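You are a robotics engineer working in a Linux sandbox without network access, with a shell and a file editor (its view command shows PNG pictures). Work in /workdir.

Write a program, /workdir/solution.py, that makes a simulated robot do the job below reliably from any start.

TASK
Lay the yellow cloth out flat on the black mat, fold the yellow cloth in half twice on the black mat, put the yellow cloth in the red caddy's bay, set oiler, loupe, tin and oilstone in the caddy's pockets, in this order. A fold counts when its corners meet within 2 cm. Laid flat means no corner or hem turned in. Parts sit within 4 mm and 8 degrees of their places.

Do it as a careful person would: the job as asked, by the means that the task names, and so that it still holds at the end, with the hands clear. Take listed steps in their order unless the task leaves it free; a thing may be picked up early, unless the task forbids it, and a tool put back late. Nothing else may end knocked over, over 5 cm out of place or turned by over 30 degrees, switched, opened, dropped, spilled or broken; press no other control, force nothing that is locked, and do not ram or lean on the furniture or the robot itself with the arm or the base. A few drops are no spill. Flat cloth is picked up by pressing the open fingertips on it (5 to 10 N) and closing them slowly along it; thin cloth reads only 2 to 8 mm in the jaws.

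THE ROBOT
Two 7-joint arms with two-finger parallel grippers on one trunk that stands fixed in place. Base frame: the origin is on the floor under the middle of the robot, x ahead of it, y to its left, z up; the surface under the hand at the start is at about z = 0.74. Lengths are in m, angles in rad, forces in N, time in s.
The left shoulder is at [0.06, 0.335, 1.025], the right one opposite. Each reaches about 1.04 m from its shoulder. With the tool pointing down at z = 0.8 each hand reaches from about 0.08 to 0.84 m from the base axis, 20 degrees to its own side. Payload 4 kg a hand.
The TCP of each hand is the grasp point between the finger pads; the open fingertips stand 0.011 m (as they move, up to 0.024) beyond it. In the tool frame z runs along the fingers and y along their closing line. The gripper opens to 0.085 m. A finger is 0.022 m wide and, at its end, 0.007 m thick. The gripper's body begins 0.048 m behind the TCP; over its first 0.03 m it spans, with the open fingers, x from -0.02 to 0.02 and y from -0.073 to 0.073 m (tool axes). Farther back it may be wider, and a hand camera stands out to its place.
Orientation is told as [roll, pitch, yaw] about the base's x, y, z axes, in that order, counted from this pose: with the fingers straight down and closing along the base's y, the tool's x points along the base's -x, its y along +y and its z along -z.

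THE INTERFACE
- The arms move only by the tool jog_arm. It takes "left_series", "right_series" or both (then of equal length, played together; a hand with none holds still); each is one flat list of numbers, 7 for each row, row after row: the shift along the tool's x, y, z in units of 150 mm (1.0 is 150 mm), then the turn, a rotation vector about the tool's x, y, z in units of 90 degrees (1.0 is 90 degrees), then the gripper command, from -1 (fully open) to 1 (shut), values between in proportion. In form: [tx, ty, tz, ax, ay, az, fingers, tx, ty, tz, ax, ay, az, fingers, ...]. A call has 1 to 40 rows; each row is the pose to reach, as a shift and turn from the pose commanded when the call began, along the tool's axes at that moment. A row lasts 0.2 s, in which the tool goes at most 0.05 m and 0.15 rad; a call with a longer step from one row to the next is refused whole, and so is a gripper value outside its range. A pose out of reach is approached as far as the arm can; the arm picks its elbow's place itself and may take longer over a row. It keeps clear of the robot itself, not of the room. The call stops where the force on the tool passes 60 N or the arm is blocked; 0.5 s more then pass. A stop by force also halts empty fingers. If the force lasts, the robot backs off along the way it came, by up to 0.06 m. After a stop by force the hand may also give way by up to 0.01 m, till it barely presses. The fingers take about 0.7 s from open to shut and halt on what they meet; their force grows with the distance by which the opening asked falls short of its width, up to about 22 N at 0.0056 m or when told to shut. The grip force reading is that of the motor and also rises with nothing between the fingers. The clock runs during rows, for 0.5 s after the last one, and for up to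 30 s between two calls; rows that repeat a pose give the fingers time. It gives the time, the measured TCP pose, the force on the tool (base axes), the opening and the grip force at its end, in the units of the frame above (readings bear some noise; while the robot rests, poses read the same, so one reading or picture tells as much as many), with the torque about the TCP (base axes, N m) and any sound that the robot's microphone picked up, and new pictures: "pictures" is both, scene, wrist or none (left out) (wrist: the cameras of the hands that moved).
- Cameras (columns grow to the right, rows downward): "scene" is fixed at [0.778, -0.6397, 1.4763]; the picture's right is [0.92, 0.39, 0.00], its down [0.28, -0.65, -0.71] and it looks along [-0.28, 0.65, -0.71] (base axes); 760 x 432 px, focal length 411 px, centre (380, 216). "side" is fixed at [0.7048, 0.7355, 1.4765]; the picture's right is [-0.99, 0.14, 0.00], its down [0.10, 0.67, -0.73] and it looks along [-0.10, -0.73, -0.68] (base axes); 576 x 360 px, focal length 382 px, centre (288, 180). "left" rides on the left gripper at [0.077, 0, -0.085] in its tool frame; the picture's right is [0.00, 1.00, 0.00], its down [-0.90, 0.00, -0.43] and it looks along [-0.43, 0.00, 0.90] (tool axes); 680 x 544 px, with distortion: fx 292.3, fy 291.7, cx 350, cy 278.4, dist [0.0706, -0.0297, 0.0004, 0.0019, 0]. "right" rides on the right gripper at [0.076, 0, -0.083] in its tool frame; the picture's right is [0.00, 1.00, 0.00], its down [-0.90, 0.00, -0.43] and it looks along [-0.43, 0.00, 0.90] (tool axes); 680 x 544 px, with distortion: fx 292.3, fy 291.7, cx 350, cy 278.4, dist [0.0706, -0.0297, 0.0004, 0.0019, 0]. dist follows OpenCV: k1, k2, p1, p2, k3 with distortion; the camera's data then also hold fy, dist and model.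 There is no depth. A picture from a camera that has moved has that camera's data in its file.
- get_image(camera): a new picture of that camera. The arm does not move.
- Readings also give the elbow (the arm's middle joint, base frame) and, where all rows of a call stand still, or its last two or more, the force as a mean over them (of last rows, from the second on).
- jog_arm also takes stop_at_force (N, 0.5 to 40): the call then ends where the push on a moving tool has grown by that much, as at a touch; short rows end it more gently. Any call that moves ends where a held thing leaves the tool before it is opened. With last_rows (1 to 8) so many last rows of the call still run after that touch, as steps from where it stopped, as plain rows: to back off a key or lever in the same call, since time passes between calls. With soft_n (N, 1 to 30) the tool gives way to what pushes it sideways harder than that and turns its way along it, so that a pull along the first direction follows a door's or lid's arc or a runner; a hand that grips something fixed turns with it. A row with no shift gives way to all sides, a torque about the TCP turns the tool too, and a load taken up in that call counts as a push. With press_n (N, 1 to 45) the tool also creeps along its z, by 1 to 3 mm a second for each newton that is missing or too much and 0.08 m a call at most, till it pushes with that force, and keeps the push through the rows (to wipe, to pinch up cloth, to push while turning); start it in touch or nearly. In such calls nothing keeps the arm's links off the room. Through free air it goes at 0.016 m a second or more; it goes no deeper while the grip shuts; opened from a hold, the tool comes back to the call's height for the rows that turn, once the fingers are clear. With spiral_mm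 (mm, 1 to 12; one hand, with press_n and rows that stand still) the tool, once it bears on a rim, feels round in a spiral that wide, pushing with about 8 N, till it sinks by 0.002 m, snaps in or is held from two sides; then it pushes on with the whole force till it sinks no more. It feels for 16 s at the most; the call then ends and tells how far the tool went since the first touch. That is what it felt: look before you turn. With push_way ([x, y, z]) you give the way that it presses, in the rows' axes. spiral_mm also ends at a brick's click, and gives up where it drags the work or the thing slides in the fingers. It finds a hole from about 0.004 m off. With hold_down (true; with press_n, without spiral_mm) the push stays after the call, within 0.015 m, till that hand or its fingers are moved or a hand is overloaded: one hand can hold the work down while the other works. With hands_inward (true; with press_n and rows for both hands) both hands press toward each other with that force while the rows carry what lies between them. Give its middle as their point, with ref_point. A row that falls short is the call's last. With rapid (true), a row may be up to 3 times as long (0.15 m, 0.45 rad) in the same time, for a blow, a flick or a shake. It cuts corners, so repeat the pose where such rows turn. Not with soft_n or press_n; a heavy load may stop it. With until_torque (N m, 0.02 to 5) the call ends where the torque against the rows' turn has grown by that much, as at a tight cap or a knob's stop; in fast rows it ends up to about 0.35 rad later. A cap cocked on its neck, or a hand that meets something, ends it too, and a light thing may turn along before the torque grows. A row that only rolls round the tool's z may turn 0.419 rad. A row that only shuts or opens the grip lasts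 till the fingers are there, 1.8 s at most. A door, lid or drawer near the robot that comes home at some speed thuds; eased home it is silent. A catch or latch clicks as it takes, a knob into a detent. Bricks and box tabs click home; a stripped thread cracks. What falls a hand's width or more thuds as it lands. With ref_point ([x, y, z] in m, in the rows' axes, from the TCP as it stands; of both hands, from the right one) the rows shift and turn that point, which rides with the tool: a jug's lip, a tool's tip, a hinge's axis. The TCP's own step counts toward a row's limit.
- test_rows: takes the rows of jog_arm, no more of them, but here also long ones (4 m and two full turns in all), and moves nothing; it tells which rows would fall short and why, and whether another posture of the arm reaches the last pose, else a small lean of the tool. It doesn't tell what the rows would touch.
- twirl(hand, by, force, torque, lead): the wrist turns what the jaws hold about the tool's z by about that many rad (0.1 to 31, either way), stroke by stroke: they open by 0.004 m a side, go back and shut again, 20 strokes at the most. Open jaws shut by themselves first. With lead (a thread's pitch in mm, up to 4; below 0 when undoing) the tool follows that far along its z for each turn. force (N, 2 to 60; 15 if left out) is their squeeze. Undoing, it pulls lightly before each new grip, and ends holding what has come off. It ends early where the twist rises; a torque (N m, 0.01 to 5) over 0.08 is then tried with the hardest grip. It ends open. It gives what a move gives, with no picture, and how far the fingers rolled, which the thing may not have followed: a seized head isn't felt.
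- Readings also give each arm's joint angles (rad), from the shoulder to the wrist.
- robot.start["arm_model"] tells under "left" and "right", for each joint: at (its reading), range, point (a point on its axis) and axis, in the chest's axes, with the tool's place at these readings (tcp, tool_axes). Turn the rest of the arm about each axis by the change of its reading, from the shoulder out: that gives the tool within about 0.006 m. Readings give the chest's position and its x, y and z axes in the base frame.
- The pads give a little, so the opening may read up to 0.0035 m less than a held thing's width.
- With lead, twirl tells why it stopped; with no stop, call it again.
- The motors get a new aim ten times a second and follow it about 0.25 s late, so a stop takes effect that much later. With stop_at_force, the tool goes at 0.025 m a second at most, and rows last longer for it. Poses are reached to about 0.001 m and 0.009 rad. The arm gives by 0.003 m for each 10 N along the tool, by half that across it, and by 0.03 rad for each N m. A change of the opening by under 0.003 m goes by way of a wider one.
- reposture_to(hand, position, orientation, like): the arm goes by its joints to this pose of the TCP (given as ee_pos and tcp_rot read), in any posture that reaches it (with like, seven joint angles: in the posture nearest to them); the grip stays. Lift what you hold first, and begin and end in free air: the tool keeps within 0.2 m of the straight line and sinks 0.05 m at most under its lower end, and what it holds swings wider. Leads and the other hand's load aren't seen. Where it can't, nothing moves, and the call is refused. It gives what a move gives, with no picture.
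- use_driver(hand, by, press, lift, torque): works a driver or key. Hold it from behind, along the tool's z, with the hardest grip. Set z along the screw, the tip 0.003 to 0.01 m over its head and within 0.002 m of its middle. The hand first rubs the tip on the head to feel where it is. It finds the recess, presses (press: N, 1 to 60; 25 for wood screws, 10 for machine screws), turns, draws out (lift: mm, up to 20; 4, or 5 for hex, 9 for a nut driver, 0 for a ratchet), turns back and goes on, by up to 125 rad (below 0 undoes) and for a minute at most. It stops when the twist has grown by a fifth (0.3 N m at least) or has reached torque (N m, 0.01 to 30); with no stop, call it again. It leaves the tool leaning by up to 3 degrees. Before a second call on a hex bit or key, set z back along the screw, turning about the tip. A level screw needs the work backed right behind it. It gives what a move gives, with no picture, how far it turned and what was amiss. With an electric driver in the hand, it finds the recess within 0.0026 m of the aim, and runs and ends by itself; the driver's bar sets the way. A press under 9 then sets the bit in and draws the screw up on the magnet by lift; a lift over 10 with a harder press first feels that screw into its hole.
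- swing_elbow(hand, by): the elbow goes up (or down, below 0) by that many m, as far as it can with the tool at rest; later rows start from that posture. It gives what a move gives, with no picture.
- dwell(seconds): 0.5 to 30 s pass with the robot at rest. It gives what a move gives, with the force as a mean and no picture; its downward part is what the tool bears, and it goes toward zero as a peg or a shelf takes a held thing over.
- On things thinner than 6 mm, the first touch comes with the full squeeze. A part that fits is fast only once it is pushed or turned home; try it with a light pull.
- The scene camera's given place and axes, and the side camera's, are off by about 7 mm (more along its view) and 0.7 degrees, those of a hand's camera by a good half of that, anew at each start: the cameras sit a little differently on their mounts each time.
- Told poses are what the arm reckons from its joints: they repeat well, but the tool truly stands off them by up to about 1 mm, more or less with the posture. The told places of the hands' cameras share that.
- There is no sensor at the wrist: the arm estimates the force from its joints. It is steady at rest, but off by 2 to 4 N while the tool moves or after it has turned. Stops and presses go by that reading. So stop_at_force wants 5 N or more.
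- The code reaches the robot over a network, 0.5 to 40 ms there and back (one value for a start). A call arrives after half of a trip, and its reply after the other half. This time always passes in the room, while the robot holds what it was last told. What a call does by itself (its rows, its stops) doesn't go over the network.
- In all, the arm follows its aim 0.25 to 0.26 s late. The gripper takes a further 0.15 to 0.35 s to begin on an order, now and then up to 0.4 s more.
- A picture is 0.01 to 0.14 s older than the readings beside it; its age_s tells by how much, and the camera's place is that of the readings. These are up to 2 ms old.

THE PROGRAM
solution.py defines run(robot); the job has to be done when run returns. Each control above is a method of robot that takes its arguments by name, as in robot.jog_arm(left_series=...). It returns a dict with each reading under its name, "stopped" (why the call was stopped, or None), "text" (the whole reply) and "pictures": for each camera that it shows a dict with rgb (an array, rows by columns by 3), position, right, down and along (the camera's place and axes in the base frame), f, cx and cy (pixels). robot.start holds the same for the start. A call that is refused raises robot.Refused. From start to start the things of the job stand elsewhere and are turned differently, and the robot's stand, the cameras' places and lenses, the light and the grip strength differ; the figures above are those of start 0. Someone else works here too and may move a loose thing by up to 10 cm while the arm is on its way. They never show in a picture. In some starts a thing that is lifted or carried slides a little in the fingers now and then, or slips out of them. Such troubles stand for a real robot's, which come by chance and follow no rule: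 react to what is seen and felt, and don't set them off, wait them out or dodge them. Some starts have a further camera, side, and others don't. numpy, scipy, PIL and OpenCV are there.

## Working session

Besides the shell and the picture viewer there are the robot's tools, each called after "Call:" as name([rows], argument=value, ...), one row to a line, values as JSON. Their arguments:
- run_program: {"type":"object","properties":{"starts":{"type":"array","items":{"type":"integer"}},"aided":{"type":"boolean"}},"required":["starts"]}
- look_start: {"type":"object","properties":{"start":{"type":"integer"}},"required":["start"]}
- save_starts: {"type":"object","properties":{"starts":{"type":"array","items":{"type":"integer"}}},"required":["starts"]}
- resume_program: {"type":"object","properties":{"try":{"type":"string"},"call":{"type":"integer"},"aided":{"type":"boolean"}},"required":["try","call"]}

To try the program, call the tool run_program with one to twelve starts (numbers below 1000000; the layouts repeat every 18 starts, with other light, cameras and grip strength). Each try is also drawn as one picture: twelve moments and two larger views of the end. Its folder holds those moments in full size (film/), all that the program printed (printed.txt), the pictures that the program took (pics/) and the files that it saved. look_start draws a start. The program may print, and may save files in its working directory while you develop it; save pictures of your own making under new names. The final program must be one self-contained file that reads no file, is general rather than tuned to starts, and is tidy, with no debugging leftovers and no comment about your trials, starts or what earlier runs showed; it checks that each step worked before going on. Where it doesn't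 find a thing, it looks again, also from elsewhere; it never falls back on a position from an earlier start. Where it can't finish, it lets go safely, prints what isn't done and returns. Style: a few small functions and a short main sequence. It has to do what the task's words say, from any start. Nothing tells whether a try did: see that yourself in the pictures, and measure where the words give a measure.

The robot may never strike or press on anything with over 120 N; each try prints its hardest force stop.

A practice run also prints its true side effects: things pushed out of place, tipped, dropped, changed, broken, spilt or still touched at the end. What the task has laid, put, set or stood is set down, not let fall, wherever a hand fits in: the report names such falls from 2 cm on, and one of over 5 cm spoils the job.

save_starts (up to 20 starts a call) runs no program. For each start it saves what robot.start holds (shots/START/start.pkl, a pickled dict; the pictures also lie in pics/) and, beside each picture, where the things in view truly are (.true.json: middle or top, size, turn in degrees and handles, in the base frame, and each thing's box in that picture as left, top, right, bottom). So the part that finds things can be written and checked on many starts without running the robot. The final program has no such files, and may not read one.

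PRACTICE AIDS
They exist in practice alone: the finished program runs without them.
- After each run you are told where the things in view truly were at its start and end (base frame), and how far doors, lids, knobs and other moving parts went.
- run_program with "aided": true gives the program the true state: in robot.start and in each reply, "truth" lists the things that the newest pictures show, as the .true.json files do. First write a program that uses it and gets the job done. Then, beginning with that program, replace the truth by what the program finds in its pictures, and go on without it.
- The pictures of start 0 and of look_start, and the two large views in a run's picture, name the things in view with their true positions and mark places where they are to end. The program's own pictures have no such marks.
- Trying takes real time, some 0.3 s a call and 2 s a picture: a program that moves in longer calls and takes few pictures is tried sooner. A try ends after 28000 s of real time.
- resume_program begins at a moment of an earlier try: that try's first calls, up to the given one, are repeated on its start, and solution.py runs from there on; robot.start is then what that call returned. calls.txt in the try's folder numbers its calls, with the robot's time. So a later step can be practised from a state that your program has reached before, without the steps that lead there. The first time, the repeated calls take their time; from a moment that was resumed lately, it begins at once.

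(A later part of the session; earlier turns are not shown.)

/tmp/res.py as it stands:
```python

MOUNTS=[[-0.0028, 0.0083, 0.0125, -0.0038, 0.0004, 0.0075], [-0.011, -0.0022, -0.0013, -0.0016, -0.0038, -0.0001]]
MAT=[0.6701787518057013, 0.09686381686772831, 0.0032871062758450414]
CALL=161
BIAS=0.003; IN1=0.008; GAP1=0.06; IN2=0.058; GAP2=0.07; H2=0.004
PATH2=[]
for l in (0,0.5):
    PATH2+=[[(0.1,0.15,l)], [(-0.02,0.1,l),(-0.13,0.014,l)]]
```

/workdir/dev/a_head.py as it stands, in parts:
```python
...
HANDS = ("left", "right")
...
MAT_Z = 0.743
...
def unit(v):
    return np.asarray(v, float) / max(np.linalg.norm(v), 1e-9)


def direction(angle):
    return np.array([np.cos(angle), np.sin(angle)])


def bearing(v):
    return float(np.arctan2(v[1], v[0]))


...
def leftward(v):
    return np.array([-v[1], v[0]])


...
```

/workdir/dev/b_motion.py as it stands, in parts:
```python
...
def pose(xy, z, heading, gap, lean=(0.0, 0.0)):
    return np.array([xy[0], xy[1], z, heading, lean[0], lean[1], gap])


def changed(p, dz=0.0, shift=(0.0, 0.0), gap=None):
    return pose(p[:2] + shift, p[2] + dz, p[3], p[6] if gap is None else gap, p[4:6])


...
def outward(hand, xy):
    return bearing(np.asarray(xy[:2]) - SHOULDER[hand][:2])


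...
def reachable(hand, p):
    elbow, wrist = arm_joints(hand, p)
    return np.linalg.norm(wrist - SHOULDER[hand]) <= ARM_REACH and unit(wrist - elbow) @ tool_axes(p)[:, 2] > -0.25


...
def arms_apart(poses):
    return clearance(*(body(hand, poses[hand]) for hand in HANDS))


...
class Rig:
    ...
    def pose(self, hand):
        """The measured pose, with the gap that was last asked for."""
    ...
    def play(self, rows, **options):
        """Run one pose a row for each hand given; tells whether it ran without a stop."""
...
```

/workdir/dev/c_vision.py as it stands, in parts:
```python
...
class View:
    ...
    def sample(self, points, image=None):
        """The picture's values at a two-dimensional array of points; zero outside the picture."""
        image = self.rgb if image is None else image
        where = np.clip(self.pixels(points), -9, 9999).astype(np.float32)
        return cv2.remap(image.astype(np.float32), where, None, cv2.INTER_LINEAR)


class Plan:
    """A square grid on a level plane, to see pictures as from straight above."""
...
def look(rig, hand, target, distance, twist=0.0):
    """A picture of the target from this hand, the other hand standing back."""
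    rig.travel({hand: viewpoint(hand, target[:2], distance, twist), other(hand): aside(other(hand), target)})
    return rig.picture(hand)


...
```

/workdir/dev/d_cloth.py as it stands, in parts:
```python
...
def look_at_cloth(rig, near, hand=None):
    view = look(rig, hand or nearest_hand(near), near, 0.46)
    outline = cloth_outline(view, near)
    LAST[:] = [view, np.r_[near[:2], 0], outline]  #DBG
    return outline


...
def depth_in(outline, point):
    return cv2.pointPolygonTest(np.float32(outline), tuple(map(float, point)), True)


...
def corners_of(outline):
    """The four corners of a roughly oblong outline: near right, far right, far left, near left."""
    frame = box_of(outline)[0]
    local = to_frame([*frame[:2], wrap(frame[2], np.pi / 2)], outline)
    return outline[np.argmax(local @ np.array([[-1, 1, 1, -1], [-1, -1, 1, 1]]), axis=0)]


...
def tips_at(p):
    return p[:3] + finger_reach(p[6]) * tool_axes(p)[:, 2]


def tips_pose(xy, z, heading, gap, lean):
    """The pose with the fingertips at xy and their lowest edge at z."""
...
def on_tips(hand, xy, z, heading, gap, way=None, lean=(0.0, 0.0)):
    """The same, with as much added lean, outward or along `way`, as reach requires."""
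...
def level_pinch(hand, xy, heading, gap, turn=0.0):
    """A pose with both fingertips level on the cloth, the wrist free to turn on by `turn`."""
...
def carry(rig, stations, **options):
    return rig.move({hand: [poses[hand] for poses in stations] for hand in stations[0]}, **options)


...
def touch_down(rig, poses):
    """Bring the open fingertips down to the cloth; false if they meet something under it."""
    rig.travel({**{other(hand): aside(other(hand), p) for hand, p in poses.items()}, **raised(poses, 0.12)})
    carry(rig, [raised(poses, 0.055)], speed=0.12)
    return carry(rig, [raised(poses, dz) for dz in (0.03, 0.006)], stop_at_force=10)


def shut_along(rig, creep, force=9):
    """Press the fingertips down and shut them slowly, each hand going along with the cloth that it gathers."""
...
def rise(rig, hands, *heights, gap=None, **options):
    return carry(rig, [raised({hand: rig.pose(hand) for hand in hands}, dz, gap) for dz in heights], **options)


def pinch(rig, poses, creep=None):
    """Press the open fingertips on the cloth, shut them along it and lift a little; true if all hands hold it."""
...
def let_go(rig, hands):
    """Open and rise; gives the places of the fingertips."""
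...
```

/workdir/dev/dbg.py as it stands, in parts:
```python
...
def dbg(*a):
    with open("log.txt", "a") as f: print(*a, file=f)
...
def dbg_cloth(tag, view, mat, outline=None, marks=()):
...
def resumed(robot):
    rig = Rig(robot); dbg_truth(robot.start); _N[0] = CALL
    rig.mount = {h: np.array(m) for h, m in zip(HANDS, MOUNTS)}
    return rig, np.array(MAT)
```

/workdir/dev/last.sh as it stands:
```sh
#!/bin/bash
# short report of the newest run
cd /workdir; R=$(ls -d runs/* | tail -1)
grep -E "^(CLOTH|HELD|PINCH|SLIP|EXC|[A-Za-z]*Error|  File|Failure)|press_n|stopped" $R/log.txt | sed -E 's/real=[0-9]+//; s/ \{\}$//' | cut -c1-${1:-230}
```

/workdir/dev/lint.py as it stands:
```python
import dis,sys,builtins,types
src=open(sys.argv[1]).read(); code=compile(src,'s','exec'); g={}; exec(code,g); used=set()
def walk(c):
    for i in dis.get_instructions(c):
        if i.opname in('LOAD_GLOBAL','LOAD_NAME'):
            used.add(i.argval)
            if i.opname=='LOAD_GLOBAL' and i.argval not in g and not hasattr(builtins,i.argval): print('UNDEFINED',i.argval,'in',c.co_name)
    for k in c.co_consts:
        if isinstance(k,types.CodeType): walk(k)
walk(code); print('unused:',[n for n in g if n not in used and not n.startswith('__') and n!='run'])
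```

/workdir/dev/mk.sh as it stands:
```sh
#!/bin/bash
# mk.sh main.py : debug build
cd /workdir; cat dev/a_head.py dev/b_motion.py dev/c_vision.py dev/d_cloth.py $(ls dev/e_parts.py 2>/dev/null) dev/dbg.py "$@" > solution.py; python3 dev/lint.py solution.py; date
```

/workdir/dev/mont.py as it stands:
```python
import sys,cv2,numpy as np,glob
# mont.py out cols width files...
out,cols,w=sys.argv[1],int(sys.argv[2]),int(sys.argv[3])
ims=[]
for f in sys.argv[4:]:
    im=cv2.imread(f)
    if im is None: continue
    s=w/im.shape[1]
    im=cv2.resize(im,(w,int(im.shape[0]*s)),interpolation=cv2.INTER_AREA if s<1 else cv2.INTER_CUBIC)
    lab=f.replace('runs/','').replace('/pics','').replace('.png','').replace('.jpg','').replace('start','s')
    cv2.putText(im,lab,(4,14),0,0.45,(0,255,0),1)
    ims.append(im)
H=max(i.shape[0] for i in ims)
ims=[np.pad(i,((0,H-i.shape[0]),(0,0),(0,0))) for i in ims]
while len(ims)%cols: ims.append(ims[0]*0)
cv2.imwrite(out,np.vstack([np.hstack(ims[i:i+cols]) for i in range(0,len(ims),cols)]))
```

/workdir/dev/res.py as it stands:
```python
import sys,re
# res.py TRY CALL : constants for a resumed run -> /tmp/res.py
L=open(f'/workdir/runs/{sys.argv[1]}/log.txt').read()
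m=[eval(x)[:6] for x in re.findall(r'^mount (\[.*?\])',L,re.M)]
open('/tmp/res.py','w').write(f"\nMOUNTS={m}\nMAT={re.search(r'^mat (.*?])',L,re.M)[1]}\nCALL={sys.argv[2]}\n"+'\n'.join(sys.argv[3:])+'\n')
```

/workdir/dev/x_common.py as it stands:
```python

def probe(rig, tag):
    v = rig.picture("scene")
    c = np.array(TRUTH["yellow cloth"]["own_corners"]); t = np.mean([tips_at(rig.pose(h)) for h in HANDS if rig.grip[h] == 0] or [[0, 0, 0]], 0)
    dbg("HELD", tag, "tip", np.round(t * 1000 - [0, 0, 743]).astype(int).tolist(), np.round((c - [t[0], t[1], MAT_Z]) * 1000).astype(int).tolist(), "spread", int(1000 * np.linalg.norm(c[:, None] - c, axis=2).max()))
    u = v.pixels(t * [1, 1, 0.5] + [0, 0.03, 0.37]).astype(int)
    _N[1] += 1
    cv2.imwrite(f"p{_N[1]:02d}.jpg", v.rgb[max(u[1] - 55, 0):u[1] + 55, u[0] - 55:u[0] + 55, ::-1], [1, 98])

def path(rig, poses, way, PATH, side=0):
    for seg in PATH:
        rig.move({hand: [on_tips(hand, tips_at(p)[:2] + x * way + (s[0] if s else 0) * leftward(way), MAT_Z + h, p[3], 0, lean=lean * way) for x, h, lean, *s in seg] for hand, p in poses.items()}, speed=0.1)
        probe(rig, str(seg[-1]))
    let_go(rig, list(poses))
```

View /tmp/m.png

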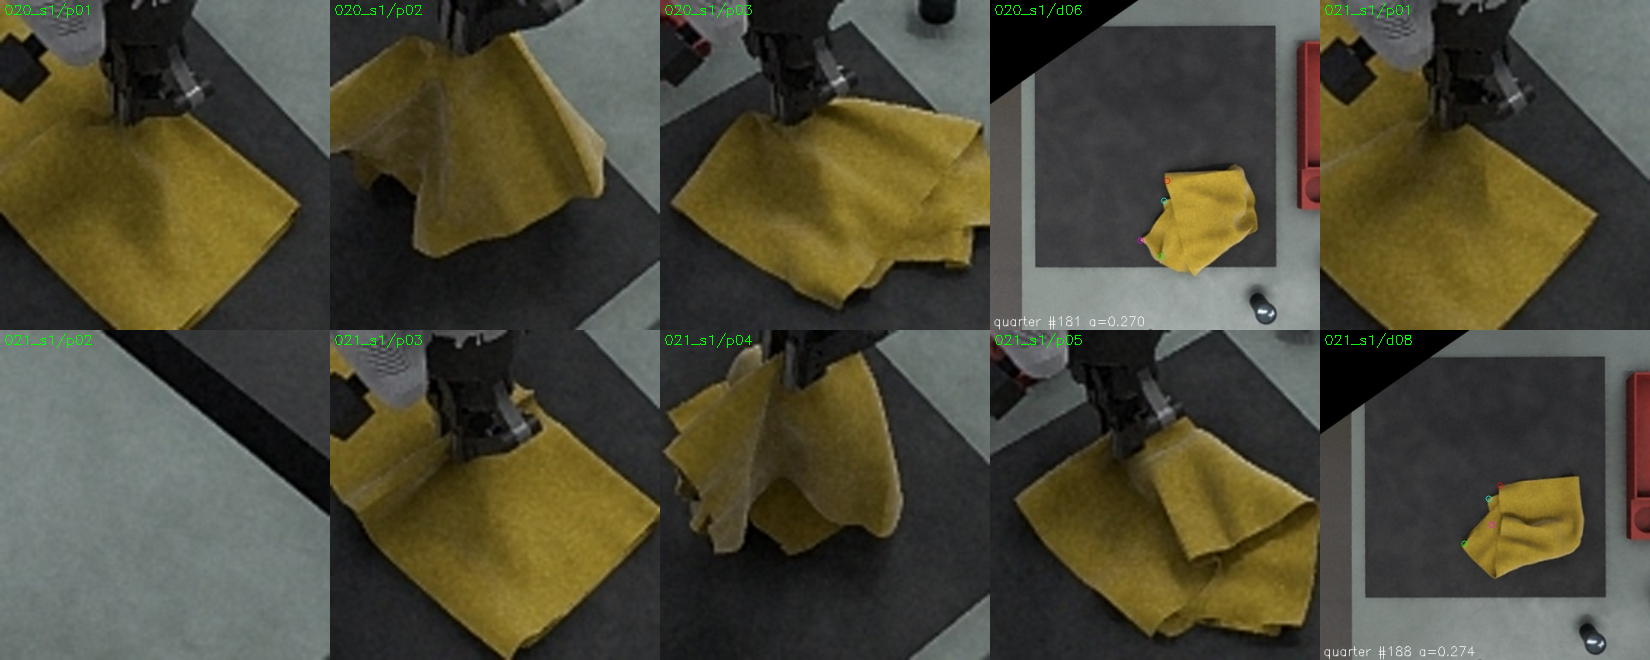

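```bash
cd /workdir; cat > dev/e13.py <<'E'

def path2(rig, poses, way, PATH):
    for seg in PATH:
        st = [{hand: on_tips(hand, tips_at(p)[:2] + x * way, MAT_Z + h, p[3], 0, way * np.sign(way @ direction(outward(hand, p))), lean=p[4:6] + lean * way) for hand, p in poses.items()} for x, h, lean in seg]
        dbg("HELD apart", [round(arms_apart(s), 3) for s in st], [np.round(p[4:6], 2).tolist() for p in st[-1].values()])
        carry(rig, st, speed=0.1)
        probe(rig, str(seg[-1]))
    let_go(rig, list(poses))

def first(rig, mat):
    o = look_at_cloth(rig, mat); c = corners_of(o)
    middles = c[2:].mean(0), c[:2].mean(0)
    line = unit(middles[0] - middles[1]); way = -leftward(line)
    poses = {hand: level_pinch(hand, middle - side * (0.012 - depth_in(o, middle)) * line + BIAS1 * way, bearing(line), 0.04) for hand, middle, side in zip(HANDS, middles, (1, -1))}
    assert pinch(rig, poses)
    path(rig, poses, way, [[(0.06, 0.1, 0.2), (0.07, 0.135, 0.3), (-0.04, 0.097, 0.4), (-0.135, 0.014, 0.4, 0.04)]])

def second(rig, mat):
    o = look_at_cloth(rig, mat); c = corners_of(o)
    way = unit(c[2:].mean(0) - c[:2].mean(0)); across = -leftward(way)
    O = c[[0, 3]].mean(0); O = O - depth_in(o, O) * across + BIAS2 * way
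    N = c[[1, 2]].mean(0); N = N + depth_in(o, N) * across + BIAS2 * way
    poses = {"left": tips_pose(N - INN * across, MAT_Z, bearing(across), GAP2, -LN * across),
             "right": tips_pose(O + INO * across, MAT_Z, bearing(across), GAP2, LO * across)}
    dbg("HELD feasible", arms_apart(poses), [reachable(h, p) for h, p in poses.items()])
    dbg_cloth("half", *LAST, [tips_at(p) for p in poses.values()])
    assert pinch(rig, poses); probe(rig, "pinched")
    path2(rig, poses, way, PATH2)

def third(rig, mat):
    o = look_at_cloth(rig, mat, "right"); c = corners_of(o)
    way = unit(c[2:].mean(0) - c[:2].mean(0)); m = c[:2].mean(0); m = m - depth_in(o, m) * way
    poses = {"right": level_pinch("right", m + IN3 * way, bearing(way) - TURN3, GAP3)}
    dbg_cloth("quarter", *LAST, [tips_at(poses["right"])])
    assert pinch(rig, poses, {"right": way * CREEP3})
    bay = np.array(TRUTH["red caddy's bay"]["top"][:2]); way = np.array([0, 1.0]); d = bay - tips_at(poses["right"])[:2]
    path(rig, poses, way, [[(float(d[1] + x), h, l, float(-d[0])) for x, h, l in seg] for seg in PATH3])
    look_at_cloth(rig, bay, "right"); dbg_cloth("end", *LAST)

@guarded
def run(robot):
    rig, mat = resumed(robot)
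    for step in STEPS: globals()[step](rig, mat)
E
cat > /tmp/p2.txt <<'E'
STEPS=['first','second','third']
BIAS1=0.007; BIAS2=0.004; INN=0.008; INO=0.015; GAP2=0.042; LN=0.17; LO=0.7
PATH2=[]
for l in (0,0.2):
    PATH2+=[[(0.06,0.145,l)], [(-0.06,0.104,l),(-0.165,0.012,l)]]
IN3=0.016; TURN3=np.pi/2; GAP3=0.05; CREEP3=1
PATH3=[[(0.13,0.07,0.3)],[(0.02,0.06,0.3)],[(-0.07,0.012,0.3)]]
E
python3 dev/res.py 010_start1 148 "$(cat /tmp/p2.txt)"; dev/mk.sh /tmp/res.py dev/x_common.py dev/e13.py >/dev/null
```

```text
(no output)
```

Call:
resume_program(try="010_start1", call=148, aided=true)

```text
start 1: the program ran to its end; ended at 459 s after 46 calls; force stops 0; side effects: none; picture: runs/022_start1/film.png
truly, at the start (base frame, m): yellow cloth middle [0.387, -0.197, 0.756], its own corners [[0.313, -0.264, 0.741], [0.369, -0.156, 0.741], [0.421, -0.118, 0.762], [0.328, -0.276, 0.744]], 25% lying open; black mat top [0.67, 0.095, 0.743], turned -90.0 degrees; red caddy's bay top [0.732, -0.26, 0.744], turned -90.0 degrees; black loupe middle [0.413, -0.075, 0.76], turned -11.0 degrees; small oiler middle [0.525, -0.432, 0.799], turned 89.0 degrees; marking blue tin middle [0.468, -0.208, 0.756], turned -169.0 degrees; orange oilstone middle [0.483, -0.337, 0.752], turned 46.0 degrees; red caddy middle [0.7, -0.26, 0.755], turned -90.0 degrees; blue plug middle [0.682, -0.483, 0.751], turned -90.0 degrees; blue lead middle [0.562, -0.525, 0.746]; blue plug middle [0.682, -0.567, 0.751], turned -90.0 degrees; yellow plug middle [0.682, -0.633, 0.751], turned -90.0 degrees; yellow lead middle [0.562, -0.675, 0.746]
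truly, at the end (base frame, m): yellow cloth middle [0.73, -0.282, 0.751], its own corners [[0.79, -0.217, 0.749], [0.801, -0.203, 0.754], [0.785, -0.206, 0.746], [0.78, -0.233, 0.745]], 28% lying open; black mat top [0.67, 0.095, 0.743], turned -90.0 degrees; red caddy's bay top [0.732, -0.26, 0.744], turned -90.0 degrees; black loupe middle [0.413, -0.075, 0.76], turned -11.0 degrees; small oiler middle [0.525, -0.432, 0.799], turned 89.0 degrees; marking blue tin middle [0.468, -0.208, 0.756], turned -169.0 degrees; orange oilstone middle [0.483, -0.337, 0.752], turned 46.0 degrees; red caddy middle [0.7, -0.26, 0.755], turned -90.0 degrees; blue plug middle [0.682, -0.483, 0.751], turned -90.0 degrees
```

```bash
cd /workdir; dev/last.sh; R=$(ls -d runs/* | tail -1); python3 dev/mont.py /tmp/m.png 5 330 $R/p0[3459].jpg $R/p1*.jpg $R/d*.jpg
```

```text
  #154 t=388.3  {'press_n': 9} | l [0.634, 0.212, 0.768, -1.566, 0.009, 0.001] gap=0.0047 F=[-0.5, -0.2, 8.8] | r [0.634, -0.058, 0.769, 1.583, 0.011, 0.004] gap=0.0039 F=[-4.6, 0.4, 9.2]
HELD (-0.135, 0.014, 0.4, 0.04) tip [498, 116, 17] [[100, 151, 1], [131, 134, 10], [118, -161, 1], [117, -141, 4]] spread 312
HELD feasible 0.029954049217604375 [np.True_, np.True_]
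CLOTH half [[0.598, 0.267, 0.744], [0.629, 0.25, 0.753], [0.616, -0.045, 0.744], [0.616, -0.025, 0.747]] 0.53 0.759 hems [0.036, 0.295, 0.02, 0.293]
  #165 t=412.2  {'press_n': 9} | l [0.623, 0.106, 0.769, -0.023, -0.166, -0.005] gap=0.0031 F=[-0.3, -1.7, 8.2] | r [0.5, 0.124, 0.771, -0.028, 0.705, -0.008] gap=0.0023 F=[1.0, 1.2, 10.1]
HELD pinched tip [566, 115, 19] [[26, 132, 1], [59, 117, 10], [52, -140, 1], [49, -120, 3]] spread 273
HELD apart [np.float64(0.032)] [[-0.17, 0.0], [0.7, -0.02]]
HELD (0.06, 0.145, 0) tip [563, 174, 150] [[29, 15, 26], [49, 31, 21], [48, -8, 12], [33, -7, 36]] spread 43
HELD apart [np.float64(0.032), np.float64(0.031)] [[-0.17, -0.1], [0.7, -0.02]]
HELD (-0.165, 0.012, 0) tip [558, -50, 17] [[38, 123, 5], [59, 123, 11], [39, 119, 1], [41, 77, 1]] spread 50
HELD apart [np.float64(0.031)] [[-0.17, 0.2], [0.7, 0.18]]
HELD (0.06, 0.145, 0.2) tip [562, 174, 151] [[28, 4, 25], [50, 15, 18], [50, -3, 15], [33, -3, 39]] spread 32
HELD apart [np.float64(0.03), np.float64(0.035)] [[-0.17, -0.1], [0.7, 0.18]]
HELD (-0.165, 0.012, 0.2) tip [557, -49, 17] [[42, 123, 5], [61, 123, 9], [44, 119, 1], [42, 78, 1]] spread 49
CLOTH quarter [[0.598, 0.075, 0.748], [0.618, 0.073, 0.752], [0.601, 0.069, 0.744], [0.598, 0.028, 0.744]] 0.27 0.777 hems [0.02, 0.019, 0.041, 0.047]
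  #183 t=445.9  {'press_n': 9} | r [0.55, -0.038, 0.77, 0.015, 0.006, 0.002] gap=0.0039 F=[-1.5, -5.0, 9.2]
HELD (-0.06873572545614504, 0.07, 0.3, -0.18416842349660456) tip [731, -130, 73] [[46, 88, 5], [53, 102, 7], [36, 94, 1], [35, 61, 1]] spread 45
HELD (-0.17873572545614505, 0.06, 0.3, -0.18416842349660456) tip [732, -241, 63] [[59, 86, 13], [70, 90, 25], [54, 96, 10], [48, 70, 2]] spread 37
HELD (-0.26873572545614505, 0.012, 0.3, -0.18416842349660456) tip [732, -330, 13] [[58, 112, 8], [69, 126, 12], [53, 124, 4], [48, 97, 2]] spread 37
CLOTH end [[0.79, -0.217, 0.749], [0.801, -0.203, 0.754], [0.785, -0.206, 0.746], [0.78, -0.233, 0.745]] 0.28 0.778 hems [0.018, 0.018, 0.027, 0.019]
```

View /tmp/m.png

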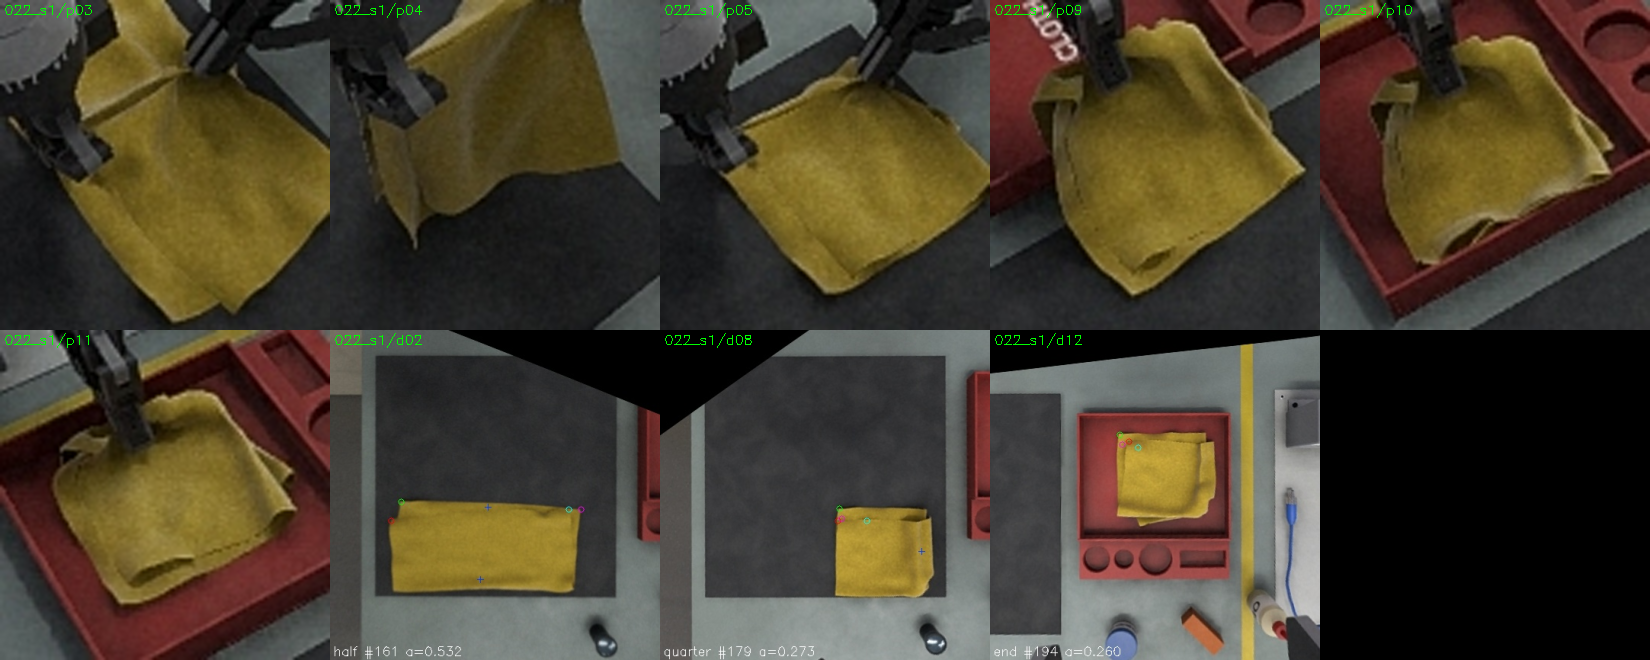

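```bash
cd /workdir; python3 - <<'E'
s=open('dev/e13.py').read()
s=s.replace("[[(0.06, 0.1, 0.2), (0.07, 0.135, 0.3), (-0.04, 0.097, 0.4), (-0.135, 0.014, 0.4, 0.04)]]","[[(0.06, 0.13, 0.2), (0.085, 0.14, 0.3, 0.04), (0.07, 0.135, 0.3, 0.04), (-0.04, 0.097, 0.4, 0.04), (-0.135, 0.014, 0.4, 0.04)]]")
s=s.replace('''    assert pinch(rig, poses); probe(rig, "pinched")''','''    if PULL:
        p = {"right": tips_pose(O + 0.06 * across, MAT_Z, bearing(across), GAP2, 0.3 * across)}
        touch_down(rig, p)
        q = rig.pose("right")
        rig.play({"right": [changed(q, shift=-PULL * t * across) for t in (0, 0, 0, 0, 0.25, 0.5, 0.75, 1, 1)]}, press_n=5)
        rise(rig, ["right"], 0.02, 0.12); probe(rig, "pulled")
    assert pinch(rig, poses); probe(rig, "pinched")''')
open('dev/e13.py','w').write(s)
E
python3 dev/res.py 010_start1 148 "$(cat /tmp/p2.txt)" "BIAS1=0.001; BIAS2=0.001; PULL=0; STEPS=STEPS[:2]; PATH2=PATH2[2:]"; dev/mk.sh /tmp/res.py dev/x_common.py dev/e13.py >/dev/null
```

```text
(no output)
```

Call:
resume_program(try="010_start1", call=148, aided=true)

```text
start 1: the program ran to its end; ended at 429 s after 27 calls; force stops 0; side effects: none; picture: runs/023_start1/film.png
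truly, at the start (base frame, m): yellow cloth middle [0.387, -0.197, 0.756], its own corners [[0.313, -0.264, 0.741], [0.369, -0.156, 0.741], [0.421, -0.118, 0.762], [0.328, -0.276, 0.744]], 25% lying open; black mat top [0.67, 0.095, 0.743], turned -90.0 degrees; red caddy's bay top [0.732, -0.26, 0.744], turned -90.0 degrees; black loupe middle [0.413, -0.075, 0.76], turned -11.0 degrees; small oiler middle [0.525, -0.432, 0.799], turned 89.0 degrees; marking blue tin middle [0.468, -0.208, 0.756], turned -169.0 degrees; orange oilstone middle [0.483, -0.337, 0.752], turned 46.0 degrees; red caddy middle [0.7, -0.26, 0.755], turned -90.0 degrees; blue plug middle [0.682, -0.483, 0.751], turned -90.0 degrees; blue lead middle [0.562, -0.525, 0.746]; blue plug middle [0.682, -0.567, 0.751], turned -90.0 degrees; yellow plug middle [0.682, -0.633, 0.751], turned -90.0 degrees; yellow lead middle [0.562, -0.675, 0.746]
truly, at the end (base frame, m): yellow cloth middle [0.529, 0.026, 0.751], its own corners [[0.608, 0.081, 0.744], [0.511, 0.129, 0.773], [0.531, 0.121, 0.744], [0.614, 0.065, 0.748]], 31% lying open; black mat top [0.67, 0.095, 0.743], turned -90.0 degrees; red caddy's bay top [0.732, -0.26, 0.744], turned -90.0 degrees; black loupe middle [0.413, -0.075, 0.76], turned -11.0 degrees; small oiler middle [0.525, -0.432, 0.799], turned 89.0 degrees; marking blue tin middle [0.468, -0.208, 0.756], turned -169.0 degrees; orange oilstone middle [0.483, -0.337, 0.752], turned 46.0 degrees; red caddy middle [0.7, -0.26, 0.755], turned -90.0 degrees
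```

```bash
cd /workdir; dev/last.sh | grep -v apart; python3 dev/res.py 010_start1 148 "$(cat /tmp/p2.txt)" "BIAS1=0.001; BIAS2=0.001; PULL=0.008; PATH2=PATH2[2:]"; dev/mk.sh /tmp/res.py dev/x_common.py dev/e13.py >/dev/null
```

```text
  #154 t=385.8  {'press_n': 9} | l [0.627, 0.211, 0.769, -1.559, -0.002, -0.004] gap=0.0023 F=[-0.3, -0.5, 0.4] | r [0.629, -0.058, 0.769, 1.572, 0.004, 0.004] gap=0.0039 F=[-1.2, 0.5, 1.7] stopped in row 14 (right hand): the held
  #155 t=386.5  {'press_n': 9} | l [0.627, 0.211, 0.769, -1.559, 0.0, -0.002] gap=0.0031 F=[0.3, -0.2, -0.2] | r [0.629, -0.058, 0.769, 1.572, 0.004, 0.004] gap=0.0039 F=[-0.3, 0.1, 0.6] stopped in row 1 (left hand): the held thin
  #156 t=389.2  {'press_n': 9} | l [0.628, 0.211, 0.768, -1.557, 0.005, -0.002] gap=0.0023 F=[-2.0, 0.1, 9.3] | r [0.63, -0.058, 0.769, 1.571, 0.005, 0.005] gap=0.0023 F=[-1.9, -1.8, 9.5]
HELD (-0.135, 0.014, 0.4, 0.04) tip [492, 115, 17] [[118, 147, 7], [108, 140, 14], [115, -153, 1], [118, -146, 2]] spread 300
HELD feasible 0.029455279500297055 [np.True_, np.True_]
CLOTH half [[0.61, 0.262, 0.75], [0.6, 0.255, 0.757], [0.607, -0.038, 0.744], [0.61, -0.031, 0.745]] 0.49 0.761 hems [0.014, 0.293, 0.008, 0.293]
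  #167 t=417.9  {'press_n': 9} | l [0.613, 0.115, 0.769, -0.003, -0.155, -0.003] gap=0.0039 F=[-0.4, -0.3, 8.4] | r [0.489, 0.127, 0.77, -0.005, 0.7, 0.015] gap=0.0059 F=[-1.2, 2.0, 11.4]
HELD pinched tip [556, 119, 19] [[53, 128, 1], [39, 137, 9], [41, -152, 1], [50, -132, 1]] spread 289
HELD (0.06, 0.145, 0.2) tip [550, 178, 151] [[42, 5, 19], [-40, 52, 8], [-9, -58, 1], [48, 0, 20]] spread 114
HELD (-0.165, 0.012, 0.2) tip [550, -46, 17] [[58, 126, 1], [-39, 174, 30], [-19, 167, 1], [64, 110, 5]] spread 123
```

Call:
resume_program(try="010_start1", call=148, aided=true)

```text
start 1: the program ran to its end; ended at 474 s after 48 calls; force stops 0; side effects: none; picture: runs/024_start1/film.png
truly, at the start (base frame, m): yellow cloth middle [0.387, -0.197, 0.756], its own corners [[0.313, -0.264, 0.741], [0.369, -0.156, 0.741], [0.421, -0.118, 0.762], [0.328, -0.276, 0.744]], 25% lying open; black mat top [0.67, 0.095, 0.743], turned -90.0 degrees; red caddy's bay top [0.732, -0.26, 0.744], turned -90.0 degrees; black loupe middle [0.413, -0.075, 0.76], turned -11.0 degrees; small oiler middle [0.525, -0.432, 0.799], turned 89.0 degrees; marking blue tin middle [0.468, -0.208, 0.756], turned -169.0 degrees; orange oilstone middle [0.483, -0.337, 0.752], turned 46.0 degrees; red caddy middle [0.7, -0.26, 0.755], turned -90.0 degrees; blue plug middle [0.682, -0.483, 0.751], turned -90.0 degrees; blue lead middle [0.562, -0.525, 0.746]; blue plug middle [0.682, -0.567, 0.751], turned -90.0 degrees; yellow plug middle [0.682, -0.633, 0.751], turned -90.0 degrees; yellow lead middle [0.562, -0.675, 0.746]
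truly, at the end (base frame, m): yellow cloth middle [0.724, -0.261, 0.751], its own corners [[0.82, -0.228, 0.748], [0.724, -0.159, 0.757], [0.729, -0.155, 0.75], [0.775, -0.191, 0.754]], 30% lying open; black mat top [0.67, 0.095, 0.743], turned -90.0 degrees; red caddy's bay top [0.732, -0.26, 0.744], turned -90.0 degrees; black loupe middle [0.413, -0.075, 0.76], turned -11.0 degrees; small oiler middle [0.525, -0.432, 0.799], turned 89.0 degrees; marking blue tin middle [0.468, -0.208, 0.756], turned -169.0 degrees; orange oilstone middle [0.483, -0.337, 0.752], turned 46.0 degrees; red caddy middle [0.7, -0.26, 0.755], turned -90.0 degrees; blue plug middle [0.682, -0.483, 0.751], turned -90.0 degrees
```

```bash
cd /workdir; dev/last.sh | grep -v apart; python3 dev/mont.py /tmp/m.png 5 380 runs/023*/d*.jpg runs/024*/d*.jpg
```

```text
  #154 t=389.0  {'press_n': 9} | l [0.627, 0.212, 0.768, -1.566, 0.002, 0.002] gap=0.0047 F=[-1.8, 0.2, 9.7] | r [0.629, -0.058, 0.769, 1.578, 0.009, -0.004] gap=0.0023 F=[-0.7, 0.1, 8.7]
HELD (-0.135, 0.014, 0.4, 0.04) tip [491, 115, 16] [[118, 148, 1], [120, 142, 1], [118, -152, 1], [119, -146, 3]] spread 300
HELD feasible 0.029164124370339828 [np.True_, np.True_]
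CLOTH half [[0.609, 0.263, 0.744], [0.611, 0.257, 0.744], [0.609, -0.037, 0.744], [0.61, -0.031, 0.746]] 0.49 0.76 hems [0.006, 0.294, 0.006, 0.294]
  #165 t=411.9  {'press_n': 5} | r [0.526, 0.117, 0.769, 0.018, 0.312, 0.004] gap=0.0425 F=[0.6, 0.4, 3.1]
HELD pulled tip [0, 0, -743] [[609, 262, 3], [611, 257, 3], [609, -37, 2], [609, -30, 4]] spread 299
  #171 t=435.3  {'press_n': 9} | l [0.614, 0.115, 0.769, 0.018, -0.164, -0.005] gap=0.0023 F=[1.8, -1.9, 8.4] | r [0.488, 0.119, 0.769, 0.019, 0.702, 0.025] gap=0.009 F=[-3.3, 0.2, 9.3]
HELD pinched tip [556, 116, 19] [[58, 130, 1], [51, 137, 4], [45, -146, 2], [48, -130, 4]] spread 283
HELD (0.06, 0.145, 0.2) tip [550, 175, 151] [[41, 5, 19], [15, 30, 3], [26, -20, 1], [48, -6, 21]] spread 52
HELD (-0.165, 0.012, 0.2) tip [554, -48, 18] [[50, 129, 4], [12, 155, 10], [21, 156, 5], [55, 118, 5]] spread 56
CLOTH quarter [[0.604, 0.081, 0.748], [0.567, 0.107, 0.754], [0.575, 0.108, 0.749], [0.608, 0.071, 0.749]] 0.28 0.781 hems [0.046, 0.009, 0.05, 0.011]
  #185 t=461.3  {'press_n': 9} | r [0.541, -0.029, 0.77, 0.17, 0.002, -0.009] gap=0.0051 F=[1.1, -4.2, 9.6]
HELD (-0.07958312138331741, 0.07, 0.3, -0.1892599257765225) tip [731, -130, 72] [[33, 83, 1], [-54, 124, 11], [-48, 129, 4], [0, 106, 10]] spread 96
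HELD (-0.18958312138331743, 0.06, 0.3, -0.1892599257765225) tip [731, -239, 63] [[84, 81, 3], [-4, 157, 9], [5, 157, 1], [47, 125, 20]] spread 116
HELD (-0.2795831213833174, 0.012, 0.3, -0.1892599257765225) tip [733, -331, 14] [[87, 102, 5], [-9, 171, 14], [-4, 176, 7], [42, 140, 11]] spread 118
CLOTH end [[0.82, -0.228, 0.748], [0.724, -0.159, 0.757], [0.729, -0.155, 0.75], [0.775, -0.191, 0.754]] 0.3 0.777 hems [0.119, 0.009, 0.059, 0.059]
```

View /tmp/m.png

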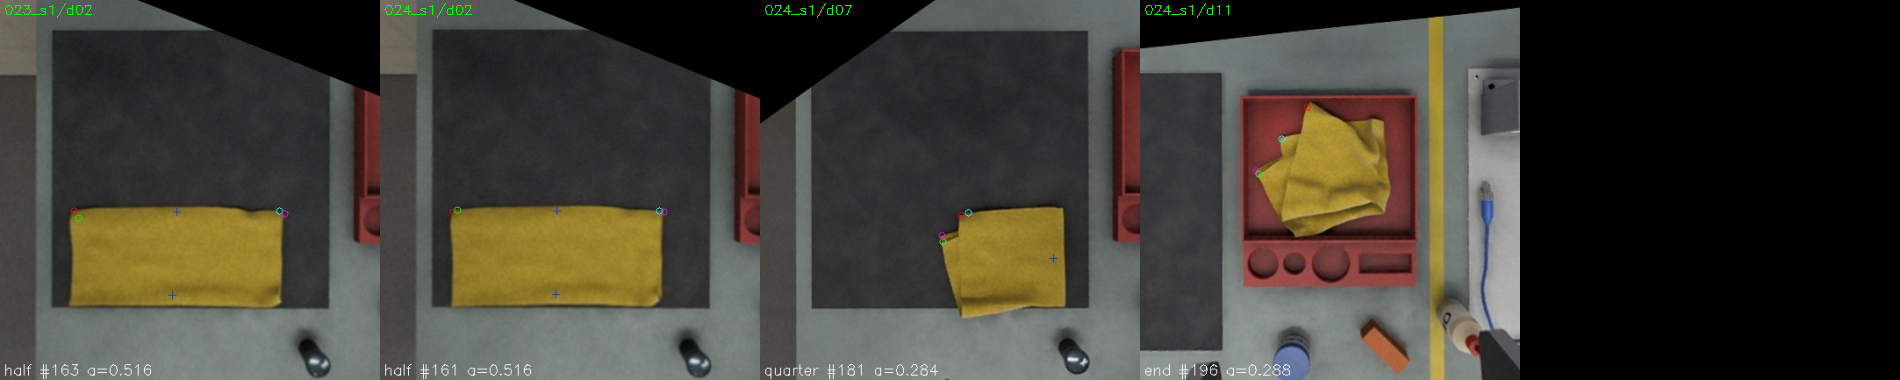

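```bash
cd /workdir; cat > dev/e14.py <<'E'

def close_look(rig, N, tag):
    v = look(rig, "left", N, 0.2)
    plan = Plan(N, 0.1, MAT_Z, 0.0004)
    im = v.sample(plan.points).astype(np.uint8)[..., ::-1].transpose(1, 0, 2)[::-1, ::-1]
    _N[1] += 1; cv2.imwrite(f"c{_N[1]:02d}.jpg", im[170:420], [1, 95])
    dbg("HELD", tag, (np.array(TRUTH["yellow cloth"]["own_corners"]) * 1000 - [0, 0, 743]).round().astype(int).tolist())

def drag(rig, poses, shift, force=6):
    touch_down(rig, poses)
    rig.play({h: [changed(rig.pose(h), shift=t * shift) for t in (0, 0, 0, 0, 0, 0, 0.2, 0.4, 0.6, 0.8, 1, 1)] for h in poses}, press_n=force)
    probe(rig, "pressed")
    rise(rig, poses, 0.02, 0.1)

@guarded
def run(robot):
    rig, mat = resumed(robot)
    o = look_at_cloth(rig, mat); c = corners_of(o)
    way = unit(c[2:].mean(0) - c[:2].mean(0)); across = -leftward(way)
    O = c[[0, 3]].mean(0); N = c[[1, 2]].mean(0)
    close_look(rig, N, "before")
    drag(rig, {"right": tips_pose(O + 0.055 * across, MAT_Z, bearing(across), 0.05, 0 * across)}, -0.012 * across)
    close_look(rig, N, "centre drag")
    drag(rig, {h: tips_pose(O + 0.055 * across + s * 0.09 * way, MAT_Z, bearing(across), 0.05, 0 * across) for h, s in zip(HANDS, (1, -1))}, -0.012 * across)
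    close_look(rig, N, "two-hand drag")
    drag(rig, {h: tips_pose(O + 0.1 * across + s * 0.09 * way, MAT_Z, bearing(across), 0.05, 0 * across) for h, s in zip(HANDS, (1, -1))}, 0.01 * across)
    close_look(rig, N, "back")
    o = look_at_cloth(rig, mat); c = corners_of(o)
    for hand, k, s in (("left", 2, 1), ("right", 1, -1)):
        inward = unit(-across - s * way)
        poses = {hand: level_pinch(hand, c[k] + (0.012 if s > 0 else 0.018) * inward, bearing(inward), 0.07)}
        touch_down(rig, poses); any(shut_along(rig, {hand: np.zeros(2)}) for k in range(4))
        rise(rig, poses, 0.035, gap=0); probe(rig, "P3 " + hand)
        rise(rig, poses, -0.025, gap=0); let_go(rig, poses)
    look_at_cloth(rig, mat); dbg_cloth("end", *LAST)
E
python3 dev/res.py 010_start1 161; dev/mk.sh /tmp/res.py dev/x_common.py dev/e14.py >/dev/null
```

```text
(no output)
```

Call:
resume_program(try="018_start1", call=161, aided=true)

```text
start 1: the program ran to its end; ended at 491 s after 50 calls; force stops 0; side effects: none; picture: runs/025_start1/film.png
truly, at the start (base frame, m): yellow cloth middle [0.387, -0.197, 0.756], its own corners [[0.313, -0.264, 0.741], [0.369, -0.156, 0.741], [0.421, -0.118, 0.762], [0.328, -0.276, 0.744]], 25% lying open; black mat top [0.67, 0.095, 0.743], turned -90.0 degrees; red caddy's bay top [0.732, -0.26, 0.744], turned -90.0 degrees; black loupe middle [0.413, -0.075, 0.76], turned -11.0 degrees; small oiler middle [0.525, -0.432, 0.799], turned 89.0 degrees; marking blue tin middle [0.468, -0.208, 0.756], turned -169.0 degrees; orange oilstone middle [0.483, -0.337, 0.752], turned 46.0 degrees; red caddy middle [0.7, -0.26, 0.755], turned -90.0 degrees; blue plug middle [0.682, -0.483, 0.751], turned -90.0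 degrees; blue lead middle [0.562, -0.525, 0.746]; blue plug middle [0.682, -0.567, 0.751], turned -90.0 degrees; yellow plug middle [0.682, -0.633, 0.751], turned -90.0 degrees; yellow lead middle [0.562, -0.675, 0.746]
truly, at the end (base frame, m): yellow cloth middle [0.596, 0.063, 0.748], its own corners [[0.664, 0.201, 0.745], [0.658, 0.195, 0.757], [0.649, -0.082, 0.747], [0.65, -0.082, 0.754]], 48% lying open; black mat top [0.67, 0.095, 0.743], turned -90.0 degrees; red caddy's bay top [0.732, -0.26, 0.744], turned -90.0 degrees; black loupe middle [0.413, -0.075, 0.76], turned -11.0 degrees; small oiler middle [0.525, -0.432, 0.799], turned 89.0 degrees; marking blue tin middle [0.468, -0.208, 0.756], turned -169.0 degrees; orange oilstone middle [0.483, -0.337, 0.752], turned 46.0 degrees; red caddy middle [0.7, -0.26, 0.755], turned -90.0 degrees; blue lead middle [0.562, -0.525, 0.746]; blue plug middle [0.682, -0.483, 0.751], turned -90.0 degrees
```

```bash
cd /workdir; dev/last.sh; R=$(ls -d runs/* | tail -1); python3 dev/mont.py /tmp/m.png 4 440 $R/c0*.jpg $(ls $R/p*.jpg | tail -2) $R/d*.jpg
```

```text
HELD before [[666, 220, 7], [656, 213, 14], [662, -79, 1], [667, -73, 1]]
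  #169 t=412.7  {'press_n': 6} | r [0.582, 0.078, 0.766, 0.002, 0.01, 0.004] gap=0.0503 F=[2.5, 0.6, 6.0]
HELD pressed tip [0, 0, -743] [[662, 217, 9], [651, 210, 14], [658, -76, 1], [662, -70, 1]] spread 293
HELD centre drag [[660, 217, 9], [648, 210, 15], [658, -76, 1], [661, -70, 1]]
  #177 t=427.1  {'press_n': 6} | l [0.582, 0.168, 0.766, 0.002, 0.007, 0.002] gap=0.0499 F=[1.9, 0.1, 4.9] | r [0.582, -0.012, 0.766, 0.006, 0.004, 0.004] gap=0.0507 F=[3.2, 1.2, 5.9]
HELD pressed tip [0, 0, -743] [[650, 217, 11], [638, 210, 15], [649, -78, 1], [652, -71, 2]] spread 295
HELD two-hand drag [[648, 218, 10], [637, 211, 15], [646, -78, 1], [650, -72, 1]]
  #185 t=441.2  {'press_n': 6} | l [0.644, 0.168, 0.766, 0.007, 0.0, 0.0] gap=0.0507 F=[-5.3, 1.5, 6.4] | r [0.645, -0.01, 0.766, 0.007, -0.0, 0.002] gap=0.0499 F=[-3.3, 0.5, 6.3]
HELD pressed tip [0, 0, -743] [[661, 217, 3], [657, 211, 1], [655, -78, 1], [658, -72, 1]] spread 295
HELD back [[659, 218, 4], [656, 211, 4], [655, -78, 1], [657, -72, 1]]
  #195 t=463.2  {'press_n': 9} | l [0.652, 0.21, 0.767, 0.79, 0.006, -0.001] gap=0.0027 F=[-1.1, 1.6, 8.7]
HELD P3 left tip [651, 209, 27] [[-7, -7, 31], [-8, -7, 43], [3, -287, 2], [12, -273, 1]] spread 283
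  #204 t=483.3  {'press_n': 9} | r [0.645, -0.059, 0.768, -0.786, 0.01, 0.01] gap=0.0031 F=[2.0, 2.3, 10.2]
HELD P3 right tip [643, -61, 27] [[22, 262, 2], [16, 256, 14], [5, -6, 48], [7, -7, 48]] spread 273
CLOTH end [[0.664, 0.201, 0.745], [0.658, 0.195, 0.757], [0.649, -0.082, 0.747], [0.65, -0.082, 0.754]] 0.48 0.766 hems [0.015, 0.277, 0.007, 0.283]
```

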